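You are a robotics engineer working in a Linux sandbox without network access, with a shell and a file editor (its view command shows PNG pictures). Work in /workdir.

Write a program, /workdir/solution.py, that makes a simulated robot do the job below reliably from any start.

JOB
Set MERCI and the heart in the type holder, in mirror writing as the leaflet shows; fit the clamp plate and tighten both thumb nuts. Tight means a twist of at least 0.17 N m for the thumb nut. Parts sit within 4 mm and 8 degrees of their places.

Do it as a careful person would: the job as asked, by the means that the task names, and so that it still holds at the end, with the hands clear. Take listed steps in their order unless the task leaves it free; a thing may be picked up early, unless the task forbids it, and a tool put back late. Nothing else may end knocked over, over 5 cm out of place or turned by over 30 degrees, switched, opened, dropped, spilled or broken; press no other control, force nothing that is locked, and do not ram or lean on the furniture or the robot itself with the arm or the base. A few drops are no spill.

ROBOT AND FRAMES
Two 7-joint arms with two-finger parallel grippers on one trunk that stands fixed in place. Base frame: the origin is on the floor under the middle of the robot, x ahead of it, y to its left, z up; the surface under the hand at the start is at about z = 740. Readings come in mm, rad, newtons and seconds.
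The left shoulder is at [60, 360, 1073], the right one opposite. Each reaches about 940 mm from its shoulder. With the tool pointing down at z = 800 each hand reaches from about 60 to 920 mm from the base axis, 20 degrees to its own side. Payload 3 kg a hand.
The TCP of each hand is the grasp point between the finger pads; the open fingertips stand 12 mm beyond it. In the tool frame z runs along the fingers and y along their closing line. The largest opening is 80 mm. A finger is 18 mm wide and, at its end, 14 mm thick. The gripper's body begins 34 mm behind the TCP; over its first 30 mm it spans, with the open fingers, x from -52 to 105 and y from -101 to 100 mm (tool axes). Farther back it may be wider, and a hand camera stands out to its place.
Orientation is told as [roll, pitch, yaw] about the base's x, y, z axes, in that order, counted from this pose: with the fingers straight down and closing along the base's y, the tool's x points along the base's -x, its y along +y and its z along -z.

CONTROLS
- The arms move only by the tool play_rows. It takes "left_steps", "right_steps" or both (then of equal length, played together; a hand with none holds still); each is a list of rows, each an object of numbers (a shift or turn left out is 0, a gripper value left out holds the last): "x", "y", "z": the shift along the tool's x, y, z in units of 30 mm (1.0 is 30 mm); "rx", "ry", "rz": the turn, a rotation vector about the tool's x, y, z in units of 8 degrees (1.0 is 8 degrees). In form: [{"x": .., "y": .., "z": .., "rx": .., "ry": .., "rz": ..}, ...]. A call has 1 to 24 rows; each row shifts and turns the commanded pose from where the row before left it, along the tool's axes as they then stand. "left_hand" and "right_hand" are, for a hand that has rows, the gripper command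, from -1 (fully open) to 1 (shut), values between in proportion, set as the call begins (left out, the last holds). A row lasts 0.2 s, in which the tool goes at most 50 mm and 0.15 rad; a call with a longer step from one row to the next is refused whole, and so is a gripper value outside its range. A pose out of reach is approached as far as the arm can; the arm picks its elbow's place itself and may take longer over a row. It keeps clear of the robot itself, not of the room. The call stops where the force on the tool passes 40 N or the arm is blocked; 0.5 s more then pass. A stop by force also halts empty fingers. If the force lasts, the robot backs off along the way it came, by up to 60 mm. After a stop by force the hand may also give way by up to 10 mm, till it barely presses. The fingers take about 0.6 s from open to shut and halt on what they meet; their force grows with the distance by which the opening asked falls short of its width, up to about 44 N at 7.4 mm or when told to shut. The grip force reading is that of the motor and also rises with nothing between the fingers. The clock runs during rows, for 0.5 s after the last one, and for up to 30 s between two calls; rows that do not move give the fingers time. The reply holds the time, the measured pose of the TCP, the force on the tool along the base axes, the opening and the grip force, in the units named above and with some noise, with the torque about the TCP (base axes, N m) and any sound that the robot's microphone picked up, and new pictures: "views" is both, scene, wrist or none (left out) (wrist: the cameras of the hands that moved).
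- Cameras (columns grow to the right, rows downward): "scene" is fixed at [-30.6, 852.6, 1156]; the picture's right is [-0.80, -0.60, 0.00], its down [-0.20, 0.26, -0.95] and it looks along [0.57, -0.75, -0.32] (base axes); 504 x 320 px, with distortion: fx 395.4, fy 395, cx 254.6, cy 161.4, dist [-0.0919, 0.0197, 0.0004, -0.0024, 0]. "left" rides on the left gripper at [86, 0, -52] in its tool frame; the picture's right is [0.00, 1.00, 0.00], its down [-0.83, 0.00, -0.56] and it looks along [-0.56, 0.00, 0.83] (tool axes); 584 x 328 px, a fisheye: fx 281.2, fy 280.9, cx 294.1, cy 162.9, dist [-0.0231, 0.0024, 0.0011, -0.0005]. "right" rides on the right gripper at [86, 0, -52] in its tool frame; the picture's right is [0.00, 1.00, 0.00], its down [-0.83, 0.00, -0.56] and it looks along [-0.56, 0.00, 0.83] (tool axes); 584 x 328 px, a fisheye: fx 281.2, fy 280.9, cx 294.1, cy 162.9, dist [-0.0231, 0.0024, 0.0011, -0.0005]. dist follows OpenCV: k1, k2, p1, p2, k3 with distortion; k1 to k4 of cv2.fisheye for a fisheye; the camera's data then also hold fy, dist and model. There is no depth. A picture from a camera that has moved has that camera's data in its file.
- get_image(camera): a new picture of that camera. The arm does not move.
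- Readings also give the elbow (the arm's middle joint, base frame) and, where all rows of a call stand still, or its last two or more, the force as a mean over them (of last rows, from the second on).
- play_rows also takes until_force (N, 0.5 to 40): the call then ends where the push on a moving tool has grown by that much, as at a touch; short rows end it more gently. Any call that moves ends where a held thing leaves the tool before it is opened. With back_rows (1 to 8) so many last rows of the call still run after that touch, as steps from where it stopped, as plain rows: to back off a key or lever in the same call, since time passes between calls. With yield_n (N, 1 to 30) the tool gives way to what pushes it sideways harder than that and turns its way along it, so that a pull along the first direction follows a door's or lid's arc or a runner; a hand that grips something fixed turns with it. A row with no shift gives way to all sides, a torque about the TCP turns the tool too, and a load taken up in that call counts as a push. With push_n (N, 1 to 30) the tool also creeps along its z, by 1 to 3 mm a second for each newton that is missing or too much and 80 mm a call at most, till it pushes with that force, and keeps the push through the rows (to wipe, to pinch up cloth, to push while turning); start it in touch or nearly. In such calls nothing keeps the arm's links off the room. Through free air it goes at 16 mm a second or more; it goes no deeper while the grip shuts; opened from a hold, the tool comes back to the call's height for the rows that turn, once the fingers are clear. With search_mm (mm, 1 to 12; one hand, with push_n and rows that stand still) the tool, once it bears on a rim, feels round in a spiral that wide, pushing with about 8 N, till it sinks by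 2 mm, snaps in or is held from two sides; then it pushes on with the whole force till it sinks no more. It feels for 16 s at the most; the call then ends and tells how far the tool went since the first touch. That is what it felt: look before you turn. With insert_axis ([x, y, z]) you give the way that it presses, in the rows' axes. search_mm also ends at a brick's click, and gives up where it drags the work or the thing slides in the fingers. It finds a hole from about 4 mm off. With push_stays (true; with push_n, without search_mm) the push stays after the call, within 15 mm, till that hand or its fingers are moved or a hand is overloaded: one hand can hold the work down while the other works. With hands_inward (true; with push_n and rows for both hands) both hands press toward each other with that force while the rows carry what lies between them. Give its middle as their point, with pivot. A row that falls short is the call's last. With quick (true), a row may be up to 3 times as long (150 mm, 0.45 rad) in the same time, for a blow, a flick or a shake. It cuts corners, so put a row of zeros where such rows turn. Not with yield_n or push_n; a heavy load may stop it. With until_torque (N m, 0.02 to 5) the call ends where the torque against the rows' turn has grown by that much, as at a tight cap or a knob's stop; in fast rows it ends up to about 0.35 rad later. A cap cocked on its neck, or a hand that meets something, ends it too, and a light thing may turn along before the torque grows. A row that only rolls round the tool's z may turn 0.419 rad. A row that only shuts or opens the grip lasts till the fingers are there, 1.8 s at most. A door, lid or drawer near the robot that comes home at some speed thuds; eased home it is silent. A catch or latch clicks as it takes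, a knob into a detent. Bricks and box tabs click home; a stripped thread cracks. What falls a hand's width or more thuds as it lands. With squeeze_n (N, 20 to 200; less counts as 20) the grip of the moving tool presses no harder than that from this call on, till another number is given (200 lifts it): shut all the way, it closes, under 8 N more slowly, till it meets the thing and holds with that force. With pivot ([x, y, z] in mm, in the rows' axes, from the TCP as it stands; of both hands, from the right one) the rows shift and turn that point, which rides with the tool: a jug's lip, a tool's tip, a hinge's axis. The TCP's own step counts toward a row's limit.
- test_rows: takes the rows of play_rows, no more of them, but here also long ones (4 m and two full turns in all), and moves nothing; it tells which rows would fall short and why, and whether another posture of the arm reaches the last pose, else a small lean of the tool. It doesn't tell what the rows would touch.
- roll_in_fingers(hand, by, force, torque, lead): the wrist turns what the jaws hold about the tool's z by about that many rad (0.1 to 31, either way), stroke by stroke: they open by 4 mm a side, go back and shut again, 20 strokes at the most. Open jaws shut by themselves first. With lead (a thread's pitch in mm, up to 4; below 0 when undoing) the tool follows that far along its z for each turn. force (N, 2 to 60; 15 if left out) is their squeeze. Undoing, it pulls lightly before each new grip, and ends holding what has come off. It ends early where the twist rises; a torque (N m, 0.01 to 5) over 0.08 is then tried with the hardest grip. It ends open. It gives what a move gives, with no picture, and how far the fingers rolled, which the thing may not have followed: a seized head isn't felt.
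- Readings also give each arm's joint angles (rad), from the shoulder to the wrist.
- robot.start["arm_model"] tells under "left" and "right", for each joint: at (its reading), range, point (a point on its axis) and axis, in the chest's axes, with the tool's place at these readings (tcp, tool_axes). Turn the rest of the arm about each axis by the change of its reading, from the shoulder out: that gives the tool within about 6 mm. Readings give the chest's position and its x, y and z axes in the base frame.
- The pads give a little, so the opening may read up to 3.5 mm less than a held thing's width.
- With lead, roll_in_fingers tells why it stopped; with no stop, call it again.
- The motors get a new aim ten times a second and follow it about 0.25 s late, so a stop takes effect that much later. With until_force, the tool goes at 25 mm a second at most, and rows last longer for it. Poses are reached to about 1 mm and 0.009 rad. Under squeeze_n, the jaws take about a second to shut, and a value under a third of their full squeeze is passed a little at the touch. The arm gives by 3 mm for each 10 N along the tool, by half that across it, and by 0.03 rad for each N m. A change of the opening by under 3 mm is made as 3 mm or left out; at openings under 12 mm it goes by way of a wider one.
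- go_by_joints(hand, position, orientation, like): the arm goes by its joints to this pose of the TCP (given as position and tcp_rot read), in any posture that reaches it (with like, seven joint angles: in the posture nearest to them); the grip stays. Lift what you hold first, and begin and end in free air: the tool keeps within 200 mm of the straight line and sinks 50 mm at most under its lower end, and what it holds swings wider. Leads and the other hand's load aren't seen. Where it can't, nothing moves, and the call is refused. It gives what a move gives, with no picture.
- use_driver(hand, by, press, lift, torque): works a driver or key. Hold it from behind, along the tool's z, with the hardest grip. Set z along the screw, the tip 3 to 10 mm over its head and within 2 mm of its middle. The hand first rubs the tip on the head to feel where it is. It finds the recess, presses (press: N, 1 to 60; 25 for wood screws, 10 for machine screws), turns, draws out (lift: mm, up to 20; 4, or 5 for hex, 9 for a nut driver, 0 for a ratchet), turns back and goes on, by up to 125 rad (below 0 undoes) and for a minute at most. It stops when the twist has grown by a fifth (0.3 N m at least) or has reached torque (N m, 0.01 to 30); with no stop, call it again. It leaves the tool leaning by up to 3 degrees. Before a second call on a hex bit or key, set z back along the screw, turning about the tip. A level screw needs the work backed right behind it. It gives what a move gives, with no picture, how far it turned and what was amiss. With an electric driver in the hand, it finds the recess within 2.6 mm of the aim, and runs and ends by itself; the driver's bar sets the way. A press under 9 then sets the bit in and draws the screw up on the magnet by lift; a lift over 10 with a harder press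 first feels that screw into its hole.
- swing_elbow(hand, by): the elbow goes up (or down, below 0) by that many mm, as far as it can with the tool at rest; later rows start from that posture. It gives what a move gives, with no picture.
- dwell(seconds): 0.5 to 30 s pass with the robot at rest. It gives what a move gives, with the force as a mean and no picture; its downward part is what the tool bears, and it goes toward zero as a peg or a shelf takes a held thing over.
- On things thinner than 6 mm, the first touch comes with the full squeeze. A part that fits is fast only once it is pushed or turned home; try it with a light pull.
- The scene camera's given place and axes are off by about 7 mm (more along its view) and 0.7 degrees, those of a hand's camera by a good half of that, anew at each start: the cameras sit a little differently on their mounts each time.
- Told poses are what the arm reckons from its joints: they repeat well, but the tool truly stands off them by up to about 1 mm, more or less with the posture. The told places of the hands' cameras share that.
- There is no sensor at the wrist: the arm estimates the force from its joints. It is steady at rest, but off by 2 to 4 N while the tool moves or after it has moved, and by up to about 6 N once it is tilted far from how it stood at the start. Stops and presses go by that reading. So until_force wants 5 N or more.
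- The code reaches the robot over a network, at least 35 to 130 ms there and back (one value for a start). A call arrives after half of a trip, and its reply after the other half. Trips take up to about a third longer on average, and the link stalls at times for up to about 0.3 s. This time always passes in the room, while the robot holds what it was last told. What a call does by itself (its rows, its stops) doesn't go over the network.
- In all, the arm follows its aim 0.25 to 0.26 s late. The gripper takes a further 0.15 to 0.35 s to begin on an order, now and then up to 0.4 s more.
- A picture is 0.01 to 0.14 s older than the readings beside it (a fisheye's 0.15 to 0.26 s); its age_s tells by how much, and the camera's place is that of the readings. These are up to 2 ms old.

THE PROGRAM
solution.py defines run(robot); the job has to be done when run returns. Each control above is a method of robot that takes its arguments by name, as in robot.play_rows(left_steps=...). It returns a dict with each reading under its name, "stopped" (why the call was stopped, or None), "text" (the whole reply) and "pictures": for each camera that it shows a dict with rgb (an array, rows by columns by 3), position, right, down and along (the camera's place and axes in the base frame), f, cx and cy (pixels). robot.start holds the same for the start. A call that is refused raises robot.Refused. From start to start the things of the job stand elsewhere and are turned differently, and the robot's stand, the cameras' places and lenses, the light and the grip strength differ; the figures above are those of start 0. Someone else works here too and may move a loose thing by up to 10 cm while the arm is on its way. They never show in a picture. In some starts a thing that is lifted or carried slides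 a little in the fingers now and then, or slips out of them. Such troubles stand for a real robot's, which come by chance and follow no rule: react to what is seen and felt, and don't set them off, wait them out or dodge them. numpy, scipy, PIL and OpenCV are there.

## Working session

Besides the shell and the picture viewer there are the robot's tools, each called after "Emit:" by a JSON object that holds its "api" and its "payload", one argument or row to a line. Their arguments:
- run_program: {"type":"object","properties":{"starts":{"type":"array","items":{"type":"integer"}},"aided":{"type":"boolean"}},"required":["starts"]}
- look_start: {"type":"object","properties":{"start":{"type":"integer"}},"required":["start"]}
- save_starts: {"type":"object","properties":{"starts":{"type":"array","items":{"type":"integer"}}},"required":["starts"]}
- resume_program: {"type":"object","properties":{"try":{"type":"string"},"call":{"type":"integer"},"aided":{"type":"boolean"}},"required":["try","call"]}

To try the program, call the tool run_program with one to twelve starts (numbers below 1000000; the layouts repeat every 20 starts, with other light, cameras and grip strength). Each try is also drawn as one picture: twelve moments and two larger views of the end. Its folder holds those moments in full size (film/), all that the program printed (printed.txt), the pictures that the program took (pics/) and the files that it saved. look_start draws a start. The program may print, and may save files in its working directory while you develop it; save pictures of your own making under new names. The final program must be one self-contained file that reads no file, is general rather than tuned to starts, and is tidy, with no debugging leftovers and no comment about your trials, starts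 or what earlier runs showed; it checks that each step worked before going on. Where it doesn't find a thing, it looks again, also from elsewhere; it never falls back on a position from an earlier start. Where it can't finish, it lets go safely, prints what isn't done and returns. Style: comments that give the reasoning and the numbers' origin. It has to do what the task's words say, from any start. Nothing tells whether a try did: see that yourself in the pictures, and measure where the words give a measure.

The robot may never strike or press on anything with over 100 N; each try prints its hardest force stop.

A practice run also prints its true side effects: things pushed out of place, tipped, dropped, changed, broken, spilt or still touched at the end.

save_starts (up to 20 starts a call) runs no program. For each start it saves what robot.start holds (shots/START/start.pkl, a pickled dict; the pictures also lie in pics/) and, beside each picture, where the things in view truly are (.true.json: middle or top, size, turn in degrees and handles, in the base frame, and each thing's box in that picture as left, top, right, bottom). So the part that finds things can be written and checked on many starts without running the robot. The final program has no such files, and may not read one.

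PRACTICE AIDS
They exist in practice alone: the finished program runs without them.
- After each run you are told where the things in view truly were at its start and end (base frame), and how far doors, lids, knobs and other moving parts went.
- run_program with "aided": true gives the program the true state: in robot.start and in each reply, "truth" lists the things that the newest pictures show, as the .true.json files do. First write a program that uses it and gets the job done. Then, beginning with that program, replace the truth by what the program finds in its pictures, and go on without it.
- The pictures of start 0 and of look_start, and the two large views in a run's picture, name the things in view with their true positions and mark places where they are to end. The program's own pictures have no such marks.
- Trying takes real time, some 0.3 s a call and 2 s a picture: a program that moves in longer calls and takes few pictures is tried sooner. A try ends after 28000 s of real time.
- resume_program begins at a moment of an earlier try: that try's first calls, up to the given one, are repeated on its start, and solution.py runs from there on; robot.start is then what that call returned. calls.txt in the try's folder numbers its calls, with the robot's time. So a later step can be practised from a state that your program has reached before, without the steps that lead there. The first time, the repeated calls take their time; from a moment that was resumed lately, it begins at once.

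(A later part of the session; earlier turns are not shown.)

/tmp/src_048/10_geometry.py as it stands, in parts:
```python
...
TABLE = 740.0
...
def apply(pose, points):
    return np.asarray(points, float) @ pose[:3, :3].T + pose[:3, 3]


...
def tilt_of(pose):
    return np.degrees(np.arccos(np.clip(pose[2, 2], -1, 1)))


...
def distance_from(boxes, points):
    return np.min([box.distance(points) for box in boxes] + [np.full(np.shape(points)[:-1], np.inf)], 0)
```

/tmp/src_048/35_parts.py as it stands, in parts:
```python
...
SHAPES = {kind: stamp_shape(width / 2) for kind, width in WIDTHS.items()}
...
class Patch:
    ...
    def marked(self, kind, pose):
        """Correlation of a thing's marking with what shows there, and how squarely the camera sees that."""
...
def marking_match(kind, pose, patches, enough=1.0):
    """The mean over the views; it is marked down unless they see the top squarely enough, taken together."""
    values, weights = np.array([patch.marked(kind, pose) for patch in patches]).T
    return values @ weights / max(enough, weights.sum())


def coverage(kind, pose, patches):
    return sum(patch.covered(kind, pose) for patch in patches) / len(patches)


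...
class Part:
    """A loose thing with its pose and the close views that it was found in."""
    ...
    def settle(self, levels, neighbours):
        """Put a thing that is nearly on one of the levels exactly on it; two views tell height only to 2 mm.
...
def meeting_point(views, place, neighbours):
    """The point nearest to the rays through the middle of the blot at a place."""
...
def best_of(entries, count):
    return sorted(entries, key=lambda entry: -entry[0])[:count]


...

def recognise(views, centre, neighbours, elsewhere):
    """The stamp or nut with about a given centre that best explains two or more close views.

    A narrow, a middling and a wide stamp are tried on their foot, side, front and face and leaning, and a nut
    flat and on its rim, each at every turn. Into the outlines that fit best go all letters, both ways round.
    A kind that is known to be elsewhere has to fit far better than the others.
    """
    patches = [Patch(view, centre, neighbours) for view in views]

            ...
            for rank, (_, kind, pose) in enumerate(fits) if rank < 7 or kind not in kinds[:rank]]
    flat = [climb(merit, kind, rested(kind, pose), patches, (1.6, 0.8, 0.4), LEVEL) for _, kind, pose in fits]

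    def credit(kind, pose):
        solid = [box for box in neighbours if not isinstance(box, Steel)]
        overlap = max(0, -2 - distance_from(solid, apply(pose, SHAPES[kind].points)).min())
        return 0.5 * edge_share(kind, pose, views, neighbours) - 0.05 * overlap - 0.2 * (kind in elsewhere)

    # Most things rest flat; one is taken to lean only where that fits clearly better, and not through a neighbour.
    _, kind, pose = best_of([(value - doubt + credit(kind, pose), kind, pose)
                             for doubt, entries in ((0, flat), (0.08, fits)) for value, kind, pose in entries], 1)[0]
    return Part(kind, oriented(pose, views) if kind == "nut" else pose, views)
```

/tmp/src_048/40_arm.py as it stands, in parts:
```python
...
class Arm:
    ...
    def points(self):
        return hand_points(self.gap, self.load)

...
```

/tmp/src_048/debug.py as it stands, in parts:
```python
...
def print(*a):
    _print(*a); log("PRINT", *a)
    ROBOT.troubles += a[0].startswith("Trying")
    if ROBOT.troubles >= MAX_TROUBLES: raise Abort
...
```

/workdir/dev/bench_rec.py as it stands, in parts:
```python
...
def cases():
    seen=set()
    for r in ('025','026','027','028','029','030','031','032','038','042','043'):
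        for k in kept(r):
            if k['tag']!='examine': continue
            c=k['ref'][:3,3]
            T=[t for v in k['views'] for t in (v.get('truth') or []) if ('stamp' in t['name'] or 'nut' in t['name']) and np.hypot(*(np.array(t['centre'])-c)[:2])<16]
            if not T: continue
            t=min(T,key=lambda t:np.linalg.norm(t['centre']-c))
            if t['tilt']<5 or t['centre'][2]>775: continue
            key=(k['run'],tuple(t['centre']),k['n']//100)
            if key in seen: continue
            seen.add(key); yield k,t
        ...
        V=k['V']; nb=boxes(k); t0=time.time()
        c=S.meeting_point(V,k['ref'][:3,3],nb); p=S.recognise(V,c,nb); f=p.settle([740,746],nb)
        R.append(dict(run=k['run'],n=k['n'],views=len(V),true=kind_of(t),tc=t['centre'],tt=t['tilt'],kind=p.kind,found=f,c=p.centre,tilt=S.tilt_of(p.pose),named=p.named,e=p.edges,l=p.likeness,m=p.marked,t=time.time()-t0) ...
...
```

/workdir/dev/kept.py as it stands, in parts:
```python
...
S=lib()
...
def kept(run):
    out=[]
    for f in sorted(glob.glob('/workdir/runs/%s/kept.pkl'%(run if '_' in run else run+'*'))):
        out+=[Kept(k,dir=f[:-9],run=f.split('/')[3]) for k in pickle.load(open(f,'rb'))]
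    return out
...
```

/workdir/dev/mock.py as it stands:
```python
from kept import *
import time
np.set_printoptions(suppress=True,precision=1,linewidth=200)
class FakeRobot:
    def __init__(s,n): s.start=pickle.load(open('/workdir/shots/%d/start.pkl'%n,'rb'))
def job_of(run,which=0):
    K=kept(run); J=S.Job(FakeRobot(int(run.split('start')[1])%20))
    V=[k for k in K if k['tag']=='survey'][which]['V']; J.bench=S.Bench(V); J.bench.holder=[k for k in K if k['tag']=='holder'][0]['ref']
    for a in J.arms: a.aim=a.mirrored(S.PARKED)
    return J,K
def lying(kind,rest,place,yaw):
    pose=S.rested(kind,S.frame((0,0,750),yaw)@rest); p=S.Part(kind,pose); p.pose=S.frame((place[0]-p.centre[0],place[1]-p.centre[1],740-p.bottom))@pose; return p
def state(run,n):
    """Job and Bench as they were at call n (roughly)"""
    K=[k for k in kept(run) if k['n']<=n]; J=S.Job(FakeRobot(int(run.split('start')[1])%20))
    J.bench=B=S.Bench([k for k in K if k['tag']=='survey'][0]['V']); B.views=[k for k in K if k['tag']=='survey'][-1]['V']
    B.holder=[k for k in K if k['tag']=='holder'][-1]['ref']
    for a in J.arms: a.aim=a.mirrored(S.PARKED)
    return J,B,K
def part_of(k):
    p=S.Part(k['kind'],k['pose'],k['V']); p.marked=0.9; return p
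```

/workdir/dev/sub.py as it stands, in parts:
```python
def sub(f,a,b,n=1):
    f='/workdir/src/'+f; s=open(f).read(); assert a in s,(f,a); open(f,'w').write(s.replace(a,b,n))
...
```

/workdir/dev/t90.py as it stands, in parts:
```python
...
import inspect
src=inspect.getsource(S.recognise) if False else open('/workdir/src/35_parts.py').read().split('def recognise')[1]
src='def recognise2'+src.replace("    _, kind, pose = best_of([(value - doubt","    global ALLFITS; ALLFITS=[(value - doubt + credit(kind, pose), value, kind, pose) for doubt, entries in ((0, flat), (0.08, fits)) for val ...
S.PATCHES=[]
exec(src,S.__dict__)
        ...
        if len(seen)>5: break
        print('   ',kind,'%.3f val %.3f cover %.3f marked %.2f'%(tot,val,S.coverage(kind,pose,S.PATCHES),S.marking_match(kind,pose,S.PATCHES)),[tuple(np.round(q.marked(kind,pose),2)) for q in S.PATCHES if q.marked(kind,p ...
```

```bash
cd /workdir; sed -n 1,210p src/70_job.py
```

```text
# ----------------------------------------------------------------------------- the job

# Waypoints and openings of the left hand, above and in front of the leaflets; the right one mirrors them.
SURVEY = (((410, 400, 1060, 0, 22, 0), 80), ((490, 400, 1070, 0, 0, 0), 20),
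          ((490, 130, 1070, 0, 0, 0), 50), ((410, 130, 1060, 0, 22, 0), 30))
SURVEY_SHIFTS = ((0, 0), (-40, 60), (20, -60))
# The stamps stop the open fingers at 42 degrees either way from square to the row.
SWING = 31.0
# Twists in N m. The wrist's estimate is about 0.05 unsure, so the first lies that much above the 0.17 that is
# asked. At about the second the pads slip, which spares the thread.
TIGHT, FIRM = 0.22, 0.34


class Job:
    def __init__(self, robot):
        self.arms = [Arm(robot, "left"), Arm(robot, "right")]
        self.active = None          # the arm that is not parked
        self.bench = None
        self.surveys, self.misses, self.stale = 0, 0, True
        self.fruitless = 0          # the troubles since something was last picked up or done
        self.carrying = None        # the plan of the part in the hand
        self.failed = []            # the arms and waypoints of picks that went wrong
        self.efforts = {arm: partial(self.effort, arm) for arm in self.arms}
        self.tight = set()
        self.begun = False          # whether anything has been picked up
        self.homes = {}             # where the spare stamps stood before that

    # -- getting about

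    def obstacles(self):
        return self.bench.obstacles() if self.bench else []

    def engage(self, arm):
        """Let one arm work, or none; the other waits at the side."""
        if self.active not in (None, arm):
            self.active.park(self.obstacles())
        self.active = arm

    def effort(self, arm, way):
        """What speaks against an arm's going to a waypoint; a failure there counts against all like it, too."""
        failures = [np.abs(way - failed) for other, failed in self.failed if other is arm]
        repeats = sum(int(off[:3].max() < 60) + int(off.max() < 20) for off in failures)
        return 2 * arm.strain(way) + 0.4 * (arm is not self.active) + abs(way[3] - arm.aim[3]) / 500 + 0.7 * repeats

    def venture(self, arm, path):
        """Follow a path and take a picture. If that fails, the path's end is avoided from then on."""
        self.failed.append((arm, path[-1]))
        view = arm.follow(path, look=True)
        self.failed.pop()
        return view

    def look_at(self, target, distance, earlier=(), toward=None):
        """A picture of a place: from a given side, else 40 degrees off the earlier ones, else from above."""
        def unfit(side):
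            if toward is None and earlier:
                return 15 * sum(max(0, side @ unit(view.origin - target) - 0.77) for view in earlier)
            return 8 * (1 - side @ (UP if toward is None else toward))

        # The holder and the row of stamps can hide what lies beside them.
        walls, ring = [box.at(self.bench.holder) for box in (HEAD, ROW)], target + circle(13, 0)
        options, yaws, pitches = [], range(-180, 180, 30), (30, 15, 0, -15)
        for arm, yaw, pitch, farther in itertools.product(self.arms, yaws, pitches, (0, 40, 90)):
            pose = arm.viewpoint(target, distance + farther, yaw, pitch)
            camera = pose @ arm.eye.mount
            hidden = np.any([wall.hides(camera[:3, 3], ring) for wall in walls], 0).mean()
            cost = unfit(-camera[:3, 2]) + 4 * hidden + farther / 60
            options += [(cost + 2 * self.effort(arm, way), arm, way) for way in arm.ways_for(pose)]
        obstacles, refusals = self.obstacles(), 0
        for _, arm, way in sorted(options, key=lambda option: option[0]):
            points = arm.points
            if lifted(way, points)[2] == way[2] and arm.clearance([way], obstacles, points) > 0:
                self.engage(arm)
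                path = arm.path_to(way, obstacles)
                if path:
                    return self.venture(arm, path)
                refusals += 1
                if refusals == 12:
                    break
        raise OutOfSight("no hand can get a close look at a thing")

    def close_views(self, target, distance):
        """Two pictures of a place from different sides, or none if it can't be seen."""
        with suppress(OutOfSight):
            view = self.look_at(target, distance + 15)
            return [view, self.look_at(target, distance, [view])]

    # -- finding things

    def survey(self):
        """Eight pictures from high up, from other places each time. The first ones also calibrate the cameras."""
        shift = np.r_[SURVEY_SHIFTS[self.surveys % len(SURVEY_SHIFTS)], 0, 0, 0, 0]
        self.surveys += 1
        self.engage(None)
        views = []
        for arm in self.arms:
            self.engage(arm)
            for way, opening in SURVEY:
                arm.spread(opening)
                views.append(arm.go(arm.mirrored(way + shift), self.obstacles(), look=True))
            arm.calibrated = arm.calibrated or calibrate(arm.eye, views[-len(SURVEY):]) > 0.85
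            if not arm.calibrated:
                raise Trouble(f"the {arm.side} camera does not show the finger pads clearly")
        return views

    def take_stock(self):
        views = self.survey()
        self.bench = self.bench or Bench(views)
        self.bench.views = views
        keep("survey", None, views, None)
        self.find_holder()
        # A thing whose kind is in doubt, or turns up too often, is looked at anew.
        self.bench.loose = [part for part in self.bench.loose
                            if part.hidden or part.named and len(self.having(part.kind)) <= 1 + (part.kind == "nut")]
        self.bench.find_spots()
        if not self.having("plate"):
            self.find_plate()
        self.check_known()
        self.examine_spots()
        self.stale = False

    def having(self, kind):
        return [part for part in self.bench.known if part.kind == kind and (part.named or part not in self.bench.loose)]

    def locate_holder(self, views, hidden=()):
        """Correct the holder's pose, which a push of 4 N shifts."""
        bench = self.bench
        pose, share = bench.fit_holder(views, "plate" in bench.fitted, hidden)
        log("holder", share, step_between(bench.holder, pose) * K)
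        keep("holder", None, views, pose)
        if share < 0.4:
            raise Trouble("the holder is not where it was")
        bench.move_holder(pose)

    def find_holder(self):
        bench, before = self.bench, self.bench.holder
        for score, pose in bench.holder_places():
            bench.move_holder(pose)
            views = self.close_views(apply(pose, (0, 0, RIM)), 175)
            if not views:
                continue
            # Whatever is in it, the outer edges are there. Only the short ones show a shift along the slot.
            fits = [bench.fit_holder(views, plated, [ROW.at(pose)], shift)
                    for plated in (False, True) for shift in (0, -8, 8)]
            pose, share = max(fits, key=lambda fit: fit[1])
            log("find holder", share, score, pose[:3, 3], yaw_of(pose))
            keep("holder", None, views, pose)
            # The holder scores 0.65 or more from afar and 0.5 or more from near; other things reach 0.6 and 0.4.
            clear = share > 0.35 and score + share > 1.1
            # A plate that has fallen onto it hides most of its edges, but hardly moves it.
            if clear or score > 0.8 and before is not None and apart(pose, before) < 15:
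                bench.move_holder(pose if clear else before)
                return self.review(views)
        if before is not None:
            bench.move_holder(before)
        raise Trouble("the holder was not found")

    def review(self, views):
        """See how far the work in the holder has come."""
        bench = self.bench
        bench.fitted = {name: part for name, part in bench.fitted.items() if name in WORD}
        # Under the plate the stamps can't have moved.
        if len(bench.fitted) == len(WORD) and self.in_place("plate", views):
            for name in NUTS:
                self.in_place(name, views)
        else:
            bench.fitted = {}
            for name in SEATS:
                if not self.in_place(name, views):
                    break

    def find_plate(self):
        bench, plate = self.bench, Part("plate", None)
        for pose in bench.plate_places():
            views = plate.likeness < PLAINLY and self.close_views(apply(pose, PLATE.middle), 185)
            fit = views and bench.fit_plate(views, pose)
            if fit and 0.45 < fit.likeness < PLAINLY:
                # Two views that show it only in part leave it open how it leans.
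                with suppress(OutOfSight):
                    for _ in range(2):
                        views.append(self.look_at(fit.centre, 185, views))
                fit = bench.fit_plate(views, pose)
            if fit:
                log("plate", fit.likeness, pose[:3, 3], fit.centre, tilt_of(fit.pose))
                keep("plate", fit, views, pose, bench.neighbours(pose[:3, 3]))
                plate = max(plate, fit, key=lambda part: part.likeness)
        if plate.likeness < 0.5:
            raise Trouble("the clamp plate was not found")
        bench.loose.append(plate)
        if tilt_of(plate.pose) < 0.1 and abs(plate.bottom - TABLE - RIB_TOP) < 1:
            bench.ribs = bench.ribs or [RIBS.at(plate.pose)]
        if distance_from(plate.boxes(), ROW.at(bench.holder).surface(5)).min() < 5:
            # It has fallen onto the row, and hides the stamps there.
            bench.fitted = {name: Part(name, bench.holder @ SEATS[name]) for name in WORD}
            self.stage(plate)

    def check_known(self):
        """Look whether things still stand as they did: those that something new may have hit, or after misses all."""
        bench = self.bench
        for part in [part for part in bench.loose if part.kind != "plate"]:
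            if self.misses > 1 or any(np.linalg.norm(spot - part.centre) < 60 for spot in bench.spots):
                with suppress(OutOfSight):
                    now = Part(part.kind, part.pose)
                    if not now.refit([self.look_at(part.centre, 150)], bench.neighbours(part.centre, part)) \
                            or apart(now.pose, part.pose) > 3:
                        bench.loose.remove(part)
                        bench.spots.append(part.centre)
                    log("neighbour", part.kind, part in bench.loose, now.likeness, now.marked, now.edges, now.centre - part.centre)
```

```bash
cd /workdir; sed -n 336,712p src/70_job.py
```

```text
    def pick_up(self, plan, view):
        """Take a part after a last look at it, since it may have been moved meanwhile."""
        arm, part, bench = plan.arm, plan.part, self.bench
        bench.loose.remove(part)
        part.pose = plan.pose
        # A flat view tells distance badly, so then the earlier ones help.
        views = [view] + (part.views if plan.pick[4] < -10 else [])
        free = (1, 1, 0, 0, 0, 0) if part.kind == "nut" else SLIDING
        found = part.refit(views, bench.neighbours(part.centre), free)
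        log("last look", part.kind, found, part.likeness, part.marked, part.edges, step_between(plan.pose, part.pose) * K)
        keep("last", part, views, plan.pose)
        if not found or apart(part.pose, plan.pose) > 4:
            raise Trouble(f"the {part.kind} is not where it was")
        self.failed.append((arm, plan.pick))
        plan.pick = waypoint(part.pose @ plan.grip, plan.pick[3])
        arm.move([approach(plan.pick, arm.points)])
        # The wandering force estimate alone can end a press, so it takes two stops to tell of a touch.
        if all(arm.press(plan.pick, 3.0, 8.0) > 2.5 for _ in range(2)):
            log("bump", arm.where - plan.pick, arm.reading("ft_force"))
            bench.bumps.append(np.r_[plan.pick[:2], apply(arm.pose, arm.points)[:, 2].min()])
            raise Trouble(f"the fingers met something on their way to the {part.kind}")
        arm.spread(0, squeeze_n=200)
        log("grip", arm.gap, plan.width, arm.where - plan.pick)
        if part.hidden and plan.width == WIDTHS[part.kind]:
            # The fingers tell its width better than its outline did; the pads give by half a millimetre.
            part.kind = min(WIDTHS, key=lambda kind: abs(WIDTHS[kind] - 0.5 - arm.gap) + 2 * len(self.having(kind)))
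            plan.width = WIDTHS[part.kind]
        if abs(arm.gap - plan.width) > 2.5:
            arm.spread(plan.opening)
            raise Trouble(f"the fingers did not get the {part.kind}")
        # The pads centre and square the part; along them it stays where it was.
        off = (inverse(plan.grip) @ inverse(part.pose) @ arm.pose)[:3, 3]
        plan.grip = plan.grip @ frame(off * (1, 0, 1))
        arm.load = part.shape.at(inverse(plan.grip))
        self.carrying, self.begun, self.fruitless, bench.bumps = plan, True, 0, []
        arm.move([approach(plan.pick, arm.points)], 15.0)
        self.check_hold(arm.rise(2, look=True))

    def check_hold(self, view):
        """Measure how the part sits in the fingers."""
        plan = self.carrying
        arm, part = plan.arm, plan.part
        # Brass mirrors what is near, so edges tell more than colours.
        shape = part.shape.moved(inverse(plan.grip))
        if part.kind == "plate":
            # It is long enough to show its depth, and how far an end hangs down, in one view.
            leeways = [np.r_[1.5, 0.3, 1.5, 1e-3 + 0.05 * np.abs(plan.grip[1, :2]), 0.02]] * 3
        else:
            # A small part is a little off along the pads, or has slid down them: one view can't tell both at once.
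            leeways = [np.array([x, 0.3, z, 1e-3, 1e-3, 1e-3]) for x, z in ((1.5, 0.1), (0.2, 1.5), (0.2, 1.5))]
        fits = [align([shape], arm.pose @ frame((0, 0, z)), [view], leeway) for z, leeway in zip((0, 2, 4), leeways)]
        pose, share = max(fits, key=lambda fit: fit[1] + 0.15 * (fit is fits[0]))
        part.pose = pose @ inverse(plan.grip)
        log("hold", part.kind, share, step_between(arm.pose, pose) * K, arm.gap)
        keep("hold", part, [view], arm.pose @ inverse(plan.grip))
        if share < 0.4 or abs(arm.gap - plan.width) > 2.5 or np.linalg.norm(step_between(arm.pose, pose)[:3]) > 4.5:
            raise Trouble(f"the {part.kind} has slid in the fingers")
        plan.grip = inverse(part.pose) @ arm.pose
        arm.load = part.shape.at(inverse(plan.grip))

    def carry(self, goals, then=()):
        """Take the part in the hand to the first of some waypoints that has a free way, and look at it there."""
        arm = self.carrying.arm
        path = next(filter(None, (arm.path_to(goal, self.obstacles(), then) for goal in goals)), None)
        if path is None:
            raise Trouble(f"the {arm.side} arm has no free way")
        view = arm.follow(path, look=True)
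        self.check_hold(view)
        return view

    def release(self):
        plan, self.carrying = self.carrying, None
        plan.arm.load = []
        plan.arm.spread(plan.opening)

    def stagings(self, part, cramped):
        """Lists of poses on the free table for a part: upright, else lying where it can be stood up next."""
        bench, kind = self.bench, part.kind
        places = bench.free_places(part)

        def poses(turn):
            return [frame(place, yaw) @ resting(kind, turn) for place in places for yaw in range(0, 360, 30)]

        if part.named and kind in self.homes:
            yield [self.homes[kind]]
        # Let go at a slant, a thing rocks upright; the narrowest stamp would fall over at 20 degrees, a nut at 65.
        slant = 35 if kind == "nut" else 10
        slants = [frame(**{axis: angle}) for angle in (slant, -slant) for axis in ("pitch", "roll")]
        if kind == "plate":
            slants = [frame(roll=angle) for angle in BAR_ROLLS[1:]]
        upright = [poses(turn) for turn in [frame()] + slants]
        yield from upright
        # A stamp lies on its side and a nut on its rim; that also rocks back from up to 24 degrees.
        sideways = [rested(kind, frame(pitch=90) @ frame(yaw=spin)) for spin in range(0, 360, 90)]
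        for turn in {"plate": [], "nut": [frame(pitch=angle) for angle in (90, 100)]}.get(kind, sideways):
            if best_plan(bench, part, poses(turn), self.efforts, cramped=cramped):
                # A stamp can't be stood up from behind: its face has to point roughly at the robot or sideways.
                yield [pose for pose in poses(turn)[:60] if pose[0, 2] < 0.6
                       and any(best_plan(bench, Part(kind, pose), goals, self.efforts) for goals in upright)]
        if cramped:
            yield poses(rested(kind, part.pose))        # at least it comes into the open

    def stage(self, part):
        """Move a part that can't go straight into the holder to a free place."""
        for cramped, goals in ((cramped, goals) for cramped in (False, True) for goals in self.stagings(part, cramped)):
            plan, view = self.plan(part, goals, cramped=cramped)
            if plan:
                break
        else:
            self.bench.loose.remove(part)
            self.miss(f"no hand can take the {part.kind}")
        self.pick_up(plan, view)
        arm = plan.arm
        self.carry([lifted(plan.place, arm.points, 2)])
        place = waypoint(plan.goal @ plan.grip, plan.place[3])
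        arm.move([raised(place, 12)], 10.0)
        if arm.press(raised(place, -1.5)) > 5:
            raise Trouble(f"something is in the way where the {part.kind} was to go")
        self.release()
        arm.rise()
        self.failed.pop()
        if part.kind == "plate":
            raise Trouble("the plate had to be moved")
        self.bench.spots.insert(0, Part(part.kind, plan.goal).centre)
        self.examine_spots()

    def fetch(self, kind, seats):
        """Pick a part up in a grip that suits one of its seats in the holder, and tell which seat."""
        bench = self.bench
        for part in list(bench.loose):
            if part.kind != kind and HEAD.at(bench.holder).distance(part.centre) < 16 and part.bottom > BOARD + 3:
                self.stage(part)        # it has fallen into the holder or onto it
        for _ in range(5):
            parts = sorted((part for part in self.having(kind) if part in bench.loose), key=lambda part: -part.marked)
            for part in parts:
                plan, view = self.plan(part, [bench.holder @ seat for seat in seats], fine=True)
                if plan:
                    self.pick_up(plan, view)
                    return inverse(bench.holder) @ plan.goal
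            if not parts and kind in WIDTHS:
                parts = sorted((part for part in bench.loose if part.hidden),
                               key=lambda part: abs(WIDTHS[part.kind] - WIDTHS[kind]))
            if not parts:
                self.miss(f"the {kind} was not found")
            self.stage(parts[0])
        raise Trouble(f"the {kind} could not be brought into a good grip")

    def insert(self, seat, entries):
        """Bring the part in the hand down into a seat in the holder.

        Its way leads through narrow places; each is given by its height over the seat and by how far along
        the slot the part is best off the seat there. Where it sticks, the robot presses a little
        harder, and only then feels for the way in, since that can drag the holder along.
        """
        plan, bench = self.carrying, self.bench
        arm = plan.arm

        def way(height, along=0.0):
            return waypoint(bench.holder @ frame((along, 0, height)) @ seat @ plan.grip, plan.place[3])

        # The plate or a nut would hide an end of the holder, so with them the camera looks from beside the row.
        above = lifted(way(0, entries[0][1]), arm.points, 8)
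        asides = {"plate": (-50, 50, 0), "nut": (-30, 30, 0)}.get(plan.part.kind, (0,))
        goals = [above + np.r_[bench.holder[:3, 1] * aside, 0, 0, 0] for aside in asides]
        # Nothing is held near the table's edge without need.
        view = self.carry(sorted(goals, key=lambda goal: max(0, bench.front + 130 - goal[0])), [above])
        self.locate_holder([view], plan.part.boxes(1.0))
        over = way(entries[0][0] + 4, entries[0][1])
        arm.move([np.r_[over[:2], arm.aim[2], over[3:]], over], 10.0)
        for (height, along), (deeper, _) in zip(entries, entries[1:] + [(-3.5, 0)]):
            arm.move([np.r_[way(0, along)[:2], arm.aim[2], way(0)[3:]]])
            for force, feeling in ((6, False), (10, False), (6, True)):
                if feeling:
                    arm.play([{}] * 3, push_n=9, search_mm=3)
                    log("search", arm.reply["stopped"], arm.reply["text"].split("\n")[-3:-2])
                    arm.aim = arm.where
                arm.press(np.r_[arm.aim[:2], way(deeper + 2)[2], arm.aim[3:]], 1.5, force)
                short = arm.where[2] - way(max(0, deeper + 2))[2]
                log("press", plan.part.kind, force, height, short, (inverse(bench.holder @ seat) @ arm.pose @ inverse(plan.grip))[:3, 3], arm.reading("ft_force"))
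                if short < 2:
                    break
            else:
                raise Trouble(f"the {plan.part.kind} did not go in")

    def leave(self, name):
        """Let go of the part in its seat, and see that it is there."""
        plan, bench = self.carrying, self.bench
        arm, part = plan.arm, plan.part
        # Feeling its way in, the part may have dragged the holder along.
        dragged = np.r_[(arm.pose @ inverse(plan.grip) - bench.holder @ SEATS[name])[:2, 3], 0]
        self.release()
        view = arm.rise(25, look=True)
        bench.move_holder(frame(dragged) @ bench.holder)
        if name == "plate":
            bench.fitted[name] = part
        self.locate_holder([view], [] if name == "plate" else part.shape.at(bench.holder @ SEATS[name], 1.0))
        if not self.in_place(name, [view]):
            raise Trouble(f"the {part.kind} does not sit right")
        self.failed.pop()

    # -- the steps

    def set_stamp(self, name):
        """Each stamp goes in 6 mm off the one before and is slid up to it; the last one takes the gap that is left."""
        last = name == WORD[-1]
        entry = frame((0 if last else -6, 0, 0)) @ SEATS[name]
        self.fetch(name, [entry])
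        self.insert(entry, [(LETTER_TOP, -2.5 * last), (RIM - SLOT_FLOOR, 0)])
        arm = self.carrying.arm
        if not last:
            reached = (inverse(self.bench.holder @ SEATS[name]) @ arm.pose @ inverse(self.carrying.grip))[0, 3]
            arm.move([raised(arm.where, 0.5)])
            # A millimetre too far only shifts the holder, and makes sure that the row is closed.
            arm.press(arm.aim + np.r_[self.bench.holder[:3, 0] * (1.2 - reached), 0, 0, 0], 1.0)
        self.leave(name)

    def fit_plate(self, name):
        """The window passes over the letters, which are packed toward +x, before the holes meet the studs."""
        seat = self.fetch(name, [SEATS[name] @ frame(yaw=yaw) for yaw in (0, 180)])
        self.insert(seat, [(SLOT_FLOOR + LETTER_TOP - RIM, 0.7), (STUD_TIP - RIM, 0)])
        self.leave(name)

    def start_nut(self, name):
        seat = self.fetch("nut", [SEATS[name] @ frame((0, 0, NUT_STARTED - NUT_HOME), flip + yaw)
                                  for yaw in (0, 20, -20) for flip in (0, 180)])
        self.insert(seat, [(STUD_TIP - NUT_STARTED, 0)])
        self.leave(name)
        self.tight.discard(name)
        nut = self.bench.fitted[name]
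        if nut.bottom < TABLE + NUT_HOME + 2.5:
            # It has slid right over the thread, so it is upside down after all.
            nut.pose = nut.pose @ NUT_FLIP
            self.bench.loose.append(self.bench.fitted.pop(name))
            self.stage(nut)

    def straddle(self, name):
        """Bring open fingers down round a nut on its stud, square to the row. Returns the arm and that waypoint."""
        bench = self.bench
        points = hand_points(2 * NUT_RADIUS + PLAY)

        def pose(flip):
            return bench.holder @ SEATS[name] @ frame((0, 0, FINGERTIP + 2.5), flip) @ FINGERS_DOWN

        options = [(sum(self.effort(arm, turned(way, by)) for by in (-SWING, SWING)), arm, flip, way)
                   for arm in self.arms for flip in (0, 180) for way in arm.ways_for(pose(flip))]
        for cost, arm, flip, way in sorted(options, key=lambda option: option[0]):
            sweep = [turned(way, by) for by in np.linspace(-SWING, SWING, 5)]
            if cost == np.inf or arm.clearance(sweep, bench.obstacles(bench.fitted[name], 0.0), points) < 0:
                continue
            self.engage(arm)
            arm.spread(2 * NUT_RADIUS + PLAY)
            path = arm.path_to(raised(way, 35), self.obstacles(), sweep)
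            if path:
                self.nut_height(name, self.venture(arm, path))
                way = waypoint(pose(flip), way[3])
                arm.move([raised(way, 30)])
                if arm.press(way, 3.0, 8.0) > 2:
                    self.failed.append((arm, turned(way, SWING)))
                    raise Trouble("the fingers met something on their way to a nut")
                return arm, way
        raise Trouble("no hand can turn a nut there")

    def nut_height(self, name, view):
        """See that a nut is on its stud, and tell how far above the plate."""
        self.locate_holder([view])
        if not self.in_place(name, [view]):
            raise Trouble("a nut is not on its stud")
        return self.bench.fitted[name].bottom - TABLE - NUT_HOME

    def stroke(self, arm, way, torque):
        """Turn a straddled nut clockwise as far as the row of stamps allows, and tell whether a torque was reached."""
        arm.move([turned(way, SWING)])
        stopped = arm.call("roll_in_fingers", hand=arm.side, by=np.radians(2 * SWING),
                           force=30, torque=torque, lead=PITCH)
        log("roll", torque, bool(stopped), arm.where - way, nut_yaw(arm, way, stopped or torque == FIRM))
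        arm.aim, arm.opening = arm.where, None
        arm.spread(2 * NUT_RADIUS + PLAY)
        if stopped and "torque asked for" not in stopped:
            raise Trouble(f"turning a nut ended early ({stopped})")
        return bool(stopped)

    def tighten(self, name):
        """Turn a nut, stroke by stroke, till it is down on the plate and withstands the torque."""
        # The 6 mm of thread take about 38 strokes.
        for _ in range(4):
            arm, way = self.straddle(name)
            tight = any(self.stroke(arm, way, TIGHT) for _ in range(15))
            if tight:
                # A single reading may be a peak. Harder strokes give a margin, and two last ones are the test.
                for _ in range(5):
                    self.stroke(arm, way, FIRM)
                tight = all(self.stroke(arm, way, TIGHT) for _ in range(2))
            arm.move([way])
            height = self.nut_height(name, arm.move([raised(way, 35)], 15.0, look=True))
            if tight and height < 2.5:
                self.tight.add(name)
                return
        raise Trouble("a nut did not become tight")

    # -- the whole

    def let_go(self):
        """After trouble: put what the hand still holds back where it came from, and clear the table."""
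        arm, plan = self.active, self.carrying
        if plan and arm.gap > 5:
            with suppress(Stalled):
                arm.rise(10)
            arm.go(lifted(plan.pick, arm.points, 2), self.obstacles())
            arm.press(raised(plan.pick, -1), 2.0)
        if plan:
            self.release()
        elif arm and arm.opening == 0:
            arm.spread(arm.gap + PLAY, squeeze_n=200)
        if arm:
            with suppress(Stalled):
                arm.rise(10)

    def strays(self):
        """The spare stamps that a falling part has knocked over or aside; one that hides its face may be among them."""
        unread = [part for part in self.bench.loose if part.hidden] if self.homes else []
        return [part for kind, home in self.homes.items() for part in self.having(kind) or unread
                if apart(part.pose, home) > 30 or turn_between(part.pose, home) > 20]

    def remaining(self):
        """The steps that are still to do, in their order: (what, method, the part or its name)."""
        fitted = self.bench.fitted if self.bench else {}
        steps = [(f"set the stamp {name}", self.set_stamp, name) for name in WORD]
        steps += [("fit the clamp plate", self.fit_plate, "plate")]
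        steps += [(f"put thumb {name} on its stud", self.start_nut, name) for name in NUTS]
        steps = [step for step in steps if step[2] not in fitted]
        steps += [(f"tighten thumb {name}", self.tighten, name)
                  for name in NUTS if name not in self.tight or name not in fitted]
        return steps + [("put a spare stamp back", self.stage, part) for part in self.strays()]

    def work(self):
        # The hands start somewhere over the table: first up, above the leaflets, then aside.
        for arm in self.arms:
            arm.move([np.r_[arm.aim[:2], PARKED[2], arm.aim[3:]]])
            arm.park([])
        attempts = Counter()
        while self.remaining():
            what, step, name = self.remaining()[0]
            if attempts[what] == 25 or self.fruitless == 8:
                return
            try:
                if self.stale:
                    self.let_go()
                    self.take_stock()
                    continue
                log("STEP", what)
                step(name)
                self.fruitless = 0
            except FAULTS as trouble:
                print(f"Trying to {what}: {trouble}.")
                self.stale, self.fruitless = True, self.fruitless + 1
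            attempts[what] += 1

    def finish(self):
        """Leave the hands empty and at the sides."""
        for _ in range(3):
            try:
                self.let_go()
                return self.engage(None)
            except FAULTS as trouble:
                print(f"Clearing the hands: {trouble}.")


def run(robot):
    job = Job(robot)
    try:
        job.work()
    except FAULTS as trouble:
        print(f"Giving up: {trouble}.")
    job.finish()
    left = [step[0] for step in job.remaining()]
    print("Not done: " + "; ".join(left) + "." if left else "Done: the type is set and clamped.")
```

```bash
cd /workdir/dev; cp -r ../src /tmp/src_pre050; cat > t94.py <<'E'
from mock import *
for a in sys.argv[1:]:
    run,n=a.split(':'); b,s=run.split('_')
    k=[k for k in kept('%s_start%s'%(b,s)) if k['tag']=='examine' and k['n']==int(n)][0]
    V=k['V']; B=k['B']; c=S.Part(k['kind'],k['pose']).centre
    T=min([t for v in V for t in v.truth or [] if 'stamp' in t['name']],key=lambda t:np.linalg.norm(c-t['centre']))
    p=S.recognise(V,S.meeting_point(V,c,B),B,[]); b0=p.bottom; f=p.settle([740,746],B)
    print(a,T['name'],T['centre'],'tilt',T['tilt'],len(V),'->',p.kind,f,p.centre-T['centre'],'tilt %.0f bottom %.1f'%(S.tilt_of(p.pose),b0),'%.2f %.2f %.2f'%(p.likeness,p.marked,p.edges))
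E
python3 t94.py 049_110:256 049_110:304 048_103:258 046_84:150
python3 - <<'E'
from sub import *
sub('35_parts.py','''        overlap = max(0, -2 - distance_from(solid, apply(pose, SHAPES[kind].points)).min())
''','''        points = apply(pose, SHAPES[kind].points)
        overlap = max(0, -2 - min(distance_from(solid, points).min(), points[:, 2].min() - TABLE))
''')
sub('35_parts.py','''and not through a neighbour.''','''and not through anything else.''')
E
cd ..; ./build.sh; cd dev; python3 t94.py 049_110:256 049_110:304 048_103:258 046_84:150
```

```text
049_110:256 letter e stamp [364.0, 28.0, 746.0] tilt 90 4 -> E False [ 0.1  0.  -0.8] tilt 79 bottom 736.2 0.86 0.75 0.74
049_110:304 letter e stamp [364.0, 28.0, 746.0] tilt 90 4 -> E False [ 0.9  0.2 -1.4] tilt 79 bottom 734.7 0.82 0.77 0.66
048_103:258 letter e stamp [581.0, -425.0, 751.0] tilt 99 4 -> E True [-0.2 -0.8  0.1] tilt 98 bottom 738.6 0.81 0.17 0.79
046_84:150 letter m stamp [356.0, 16.0, 751.0] tilt 99 4 -> M False [ 0.6 -0.6 -2.2] tilt 92 bottom 736.8 0.85 0.84 0.81
2368 solution.py
049_110:256 letter e stamp [364.0, 28.0, 746.0] tilt 90 4 -> E True [ 1. -1.  0.] tilt 90 bottom 739.6 0.89 0.29 0.85
049_110:304 letter e stamp [364.0, 28.0, 746.0] tilt 90 4 -> E True [ 0.9 -0.8  0. ] tilt 90 bottom 740.2 0.88 0.25 0.88
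048_103:258 letter e stamp [581.0, -425.0, 751.0] tilt 99 4 -> E True [-0.2 -0.8  0.1] tilt 98 bottom 738.6 0.81 0.17 0.79
046_84:150 letter m stamp [356.0, 16.0, 751.0] tilt 99 4 -> M False [ 0.6 -0.6 -2.2] tilt 92 bottom 736.8 0.85 0.84 0.81
```

```bash
cd /workdir/dev; cat > t95.py <<'E'
from mock import *
src='def recognise2'+open('/workdir/src/35_parts.py').read().split('def recognise')[1].replace("    _, kind, pose = best_of([(value - doubt","    global ALLFITS; ALLFITS=[(value - doubt + credit(kind, pose), value, kind, pose) for doubt, entries in ((0, flat), (0.08, fits)) for value, kind, pose in entries]; PATCHES[:]=patches\n    _, kind, pose = best_of([(value - doubt")
S.PATCHES=[]
exec(src,S.__dict__)
np.set_printoptions(precision=2)
for a in sys.argv[1:]:
    run,n=a.split(':'); b,s=run.split('_')
    k=[k for k in kept('%s_start%s'%(b,s)) if k['tag']=='examine' and k['n']==int(n)][0]
    V=k['V']; B=k['B']; c=S.Part(k['kind'],k['pose']).centre
    T=min([t for v in V for t in v.truth or [] if 'stamp' in t['name']],key=lambda t:np.linalg.norm(c-t['centre']))
    p=S.recognise2(V,S.meeting_point(V,c,B),B,[])
    print(a,T,[v.side for v in V],'->',p.kind)
    for tot,val,kind,pose in sorted(S.ALLFITS,key=lambda e:-e[0])[:7]:
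        q=S.Part(kind,pose)
        print('   ',kind,'%.3f val %.3f cover %.3f marked %.2f'%(tot,val,S.coverage(kind,pose,S.PATCHES),S.marking_match(kind,pose,S.PATCHES)),[tuple(np.round(q_.marked(kind,pose),2)) for q_ in S.PATCHES if q_.marked(kind,pose)[1]],q.centre-T['centre'],pose[:3,2],'b %.1f'%q.bottom)
E
python3 t95.py 049_110:256 048_103:258 046_84:150 | sed 's/np.float64//g'
```

```text
049_110:256 {'name': 'letter e stamp', 'centre': [364.0, 28.0, 746.0], 'size': [12.0, 24.0, 29.0], 'yaw': -60.0, 'tilt': 90, 'foot_top_z': [740.0, 752.0]} ['right', 'right', 'left', 'right'] -> E
    E 1.633 val 1.201 cover 1.166 marked 0.26 [((0.79), (0.33))] [ 1.04 -0.78 -0.4 ] [-0.5   0.87  0.  ] b 739.6
    L 1.633 val 1.179 cover 1.164 marked 0.17 [((0.5), (0.33))] [ 0.98 -0.69 -0.05] [-0.5   0.86  0.  ] b 740.9
    E 1.626 val 1.197 cover 1.155 marked 0.29 [((0.85), (0.34))] [ 1.19 -0.9  -0.15] [-0.5   0.87  0.  ] b 739.9
    L 1.625 val 1.176 cover 1.163 marked 0.17 [((0.48), (0.35))] [ 0.93 -0.82  0.43] [-0.5   0.87  0.  ] b 741.4
    I 1.619 val 1.171 cover 1.166 marked 0.09 [((0.3), (0.32))] [ 0.6  -0.33 -0.2 ] [-0.5   0.87  0.  ] b 740.3
    L 1.617 val 1.164 cover 1.165 marked -0.04 [((-0.13), (0.33))] [ 0.91 -0.69 -0.29] [-0.5   0.87  0.  ] b 740.7
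    E 1.600 val 1.166 cover 1.163 marked 0.07 [((0.23), (0.33))] [ 1.01 -0.68 -0.48] [-0.49  0.87  0.  ] b 739.5
048_103:258 {'name': 'letter e stamp', 'centre': [581.0, -425.0, 751.0], 'size': [12.0, 24.0, 29.0], 'yaw': -59.0, 'tilt': 99, 'foot_top_z': [737.0, 765.0]} ['right', 'right', 'right', 'right'] -> E
    E 1.413 val 1.032 cover 1.018 marked 0.17 [((0.45), (0.38))] [ 0.07  0.22 -1.29] [-0.85 -0.5  -0.14] b 738.6
    E 1.370 val 1.049 cover 1.021 marked 0.24 [((0.41), (0.58))] [-0.33 -0.18 -1.29] [-0.86 -0.51 -0.08] b 738.1
    L 1.082 val 0.880 cover 0.878 marked 0.05 [((0.15), (0.19)), ((0.12), (0.21))] [ 0.35  0.32 -1.83] [ 0.83  0.53 -0.14] b 738.1
    E 1.052 val 0.897 cover 0.855 marked 0.29 [((0.32), (0.44)), ((0.32), (0.47))] [ 0.1   0.04 -1.88] [ 0.9   0.41 -0.14] b 738.0
    I 1.047 val 0.884 cover 0.886 marked -0.05 [((-0.14), (0.16)), ((-0.14), (0.18))] [-0.02  0.6  -2.88] [ 0.83  0.54 -0.14] b 737.0
    I 1.047 val 0.884 cover 0.886 marked -0.05 [((-0.14), (0.16)), ((-0.14), (0.18))] [-0.02  0.6  -2.88] [ 0.83  0.54 -0.14] b 737.0
    L 1.039 val 0.880 cover 0.880 marked 0.01 [((0.04), (0.11)), ((0.05), (0.13))] [-0.1   0.64 -2.62] [ 0.82  0.56 -0.14] b 737.3
046_84:150 {'name': 'letter m stamp', 'centre': [356.0, 16.0, 751.0], 'size': [19.0, 24.0, 29.0], 'yaw': -107.0, 'tilt': 99, 'foot_top_z': [737.0, 765.0]} ['right', 'right', 'right', 'right'] -> M
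    M 1.896 val 1.643 cover 1.291 marked 0.84 [((0.84), (1.0))] [ 0.69 -0.38 -2.21] [-0.97  0.25 -0.03] b 736.8
    M 1.869 val 1.436 cover 1.312 marked 0.50 [((0.8), (0.63))] [ 1.28 -1.13 -1.41] [-0.95  0.27 -0.14] b 738.5
    M 1.866 val 1.443 cover 1.309 marked 0.52 [((0.83), (0.62))] [ 1.47 -0.87 -1.4 ] [-0.95  0.28 -0.14] b 738.5
    M 1.833 val 1.640 cover 1.295 marked 0.83 [((0.83), (1.0))] [ 1.18 -0.54 -3.  ] [-0.97  0.26 -0.02] b 735.9
    M 1.775 val 1.344 cover 1.311 marked 0.26 [((0.42), (0.62))] [ 1.1  -0.82 -1.16] [-0.95  0.28 -0.14] b 738.8
    M 1.773 val 1.342 cover 1.307 marked 0.26 [((0.42), (0.63))] [ 1.1  -0.77 -1.08] [-0.95  0.27 -0.14] b 738.8
    A 1.769 val 1.352 cover 1.329 marked 0.21 [((0.34), (0.63))] [ 1.22 -1.17 -0.88] [-0.95  0.28 -0.14] b 739.0
```

```bash
cd /workdir/dev; ls ../runs | cut -c1-3 | sort | uniq -c | tr '\n' ' '; ls *cmp* *rec* 2>/dev/null; sed -i "s/S.recognise(V,c,nb)/S.recognise(V,c,nb,[])/; s/('025','026','027','028','029','030','031','032','038','042','043')/('029','030','031','032','038','042','043','046','047','048','049')/" bench_rec.py; cat kept.py; df -h /workdir | tail -1
```

```text
     10 024       8 025       8 026       8 027       8 028       8 029      10 030       7 031       7 032       1 033       1 034       1 035       1 036       1 037       7 038       1 039       1 040       1 041       7 042       7 043       7 044       7 045       7 046       7 047       7 048       7 049 bench_rec.py
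import sys; sys.path.insert(0,'/workdir/dev')
from data import *
S=lib()
import json,functools
@functools.cache
def index(dir):
    fs=sorted(glob.glob(dir+'/pics/*t.json'),key=lambda f:int(f.split('/')[-1].split('_')[0])); fs=[f for f in fs if '/000_' not in f]
    return fs,np.array([json.load(open(f))['position'] for f in fs])
def find(dir,d):
    fs,P=index(dir)
    if 'i' in d: return fs[d['i']][:-4]+'png'
    return fs[np.argmin(np.linalg.norm(P-(d['tool']@d['eye']['told'])[:3,3],axis=1)+0.004*np.abs(np.array([int(f.split('/')[-1].split('_')[0]) for f in fs])-d['n']*1.2))][:-4]+'png'
class Kept(dict):
    def __missing__(self,key):
        if key=='V':
            V=[]
            for d in self['views']:
                e=S.Eye.__new__(S.Eye); e.__dict__.update(d['eye'])
                if int(self['run'][:3])<=20: e.mount=S.frame((-0.2,0,1.5))@e.mount
                rgb=cv2.imread(find(self['dir'],d))[:,:,::-1].copy()
                v=S.View(e,d['tool'],d['gap'],{'rgb':rgb}); v.n=d['n']; v.side=d['side']; v.truth=d.get('truth'); V.append(v)
            return V
        if key=='B': return [S.Box(*np.c_[l,h],p) for l,h,p in self['boxes']]
        raise KeyError(key)
def kept(run):
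    out=[]
    for f in sorted(glob.glob('/workdir/runs/%s/kept.pkl'%(run if '_' in run else run+'*'))):
        out+=[Kept(k,dir=f[:-9],run=f.split('/')[3]) for k in pickle.load(open(f,'rb'))]
    return out
def tiles(k,zoom=2,half=64):
    T=[]
    for v in k['V']:
        if k['tag']=='survey': im=draw(S,v,[],1)
        elif k['tag']=='holder': im=draw(S,v,[(S.HOLDER,k['ref'])],1)
        elif k['kind']=='plate': im=draw(S,v,[(S.PLATE,k['ref'],(0,255,0)),(S.PLATE,k['pose'])],1)
        else:
            p=S.Part(k['kind'],k['pose']); c=k['ref'][:3,3] if k['tag']=='examine' else p.centre
            im=draw_part(S,v,[p],zoom,(c,half)); o=np.round(v.project(c))-half
            for h in p.shape.hulls if k['tag']!='examine' else []:
                q=(v.project(S.apply(k['ref'],h))-o+0.5)*zoom-0.5
                cv2.polylines(im,[cv2.convexHull(np.int32(q*16))],True,(0,255,0),1,cv2.LINE_AA,4)
        T.append(label(im,'%s %d %s %s'%(k['run'].replace('start',''),v.n,k['tag'],k['kind'])))
    return T
if __name__=='__main__':
    K=kept(sys.argv[1]); tags=sys.argv[2].split(','); a,b=(int(x) for x in sys.argv[3:5]) if len(sys.argv)>3 else (0,9999)
    T=[t for k in K if (k['tag'] in tags or '%s:%s'%(k['tag'],k['kind']) in tags) and a<=k['n']<=b for t in tiles(k)][:25]
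    sheet(T,min(len(T),1300//max(t.shape[1] for t in T)))
/dev/vda        252G  8.1G   74G  10% /
```

```bash
cd /workdir/dev; sed -n 1,25p data.py | grep -n "def lib" -A10; cat > cmp_rec.py <<'E'
import pickle,sys,numpy as np
def load(t): return {(r['run'],r['n']):r for i in (0,1) for r in pickle.load(open('/tmp/rec_%s_%d.pkl'%(t,i),'rb'))}
def good(r): return r['found'] and np.linalg.norm(r['c']-r['tc'])<3.5 and abs(r['tilt']-r['tt'])<12 and (r['kind']==r['true'] or not r['named'])
A,B=load(sys.argv[1]),load(sys.argv[2])
for n,D in ((sys.argv[1],A),(sys.argv[2],B)): print(n,len(D),'good',sum(map(good,D.values())),'found',sum(r['found'] for r in D.values()),'bad found',sum(r['found'] and not good(r) for r in D.values()))
for k in A:
    a,b=A[k],B[k]
    if good(a)!=good(b) or a['found']!=b['found']: print(k,a['true'],a['tt'],a['views'],'|',*['%s f%d g%d tilt %.0f d %.1f |'%(r['kind'],r['found'],good(r),r['tilt'],np.linalg.norm(r['c']-r['tc'])) for r in (a,b)])
E
(time (timeout 570 python3 bench_rec.py 0 2 /tmp/rec_new_0.pkl & timeout 570 python3 bench_rec.py 1 2 /tmp/rec_new_1.pkl; wait)) 2>&1 | tail -5; ls -la /tmp/rec_new*
```

```text
12:def lib(files=('10_geometry','20_camera','25_fit','30_things','35_parts','40_arm','50_bench','60_grips','70_job')):
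13-    import types,os
14-    m=types.ModuleType('sol')
15-    for f in files:
16-        p='/workdir/src/%s.py'%f
17-        if os.path.exists(p): exec(compile(open(p).read(),p,'exec'),m.__dict__)
18-    return m
19-def tool_of(S,r,side):
20-    roll,pitch,yaw=np.degrees(r[side+'_tcp_rot']); return S.tool_frame(np.r_[r[side+'_position'],yaw,pitch,roll])
21-def views_of(S,d):
22-    eyes={s:S.Eye(tool_of(S,d['start'],s),d['start']['pictures'][s]) for s in ('left','right')}

real	4m23.679s
user	8m39.143s
sys	0m0.578s
-rw-r--r-- 1 agent agent 21767 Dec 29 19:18 /tmp/rec_new_0.pkl
-rw-r--r-- 1 agent agent 21748 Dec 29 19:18 /tmp/rec_new_1.pkl
```

```bash
cd /workdir/dev; cp ../src/35_parts.py /tmp/35_new.py; cp /tmp/src_pre050/35_parts.py ../src/35_parts.py; (timeout 570 python3 bench_rec.py 0 2 /tmp/rec_old_0.pkl & timeout 570 python3 bench_rec.py 1 2 /tmp/rec_old_1.pkl; wait); cp /tmp/35_new.py ../src/35_parts.py; python3 cmp_rec.py old new
```

```text
old 186 good 142 found 144 bad found 2
new 186 good 146 found 148 bad found 2
('046_start84', 320) M 99 4 | M f0 g0 tilt 93 d 2.2 | M f1 g1 tilt 93 d 2.4 |
('049_start110', 256) E 90 4 | E f0 g0 tilt 79 d 0.8 | E f1 g1 tilt 90 d 0.9 |
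('046_start84', 150) M 99 4 | M f0 g0 tilt 91 d 2.9 | M f1 g1 tilt 98 d 1.0 |
('049_start110', 304) E 90 4 | E f0 g0 tilt 79 d 1.8 | E f1 g1 tilt 90 d 1.2 |
```

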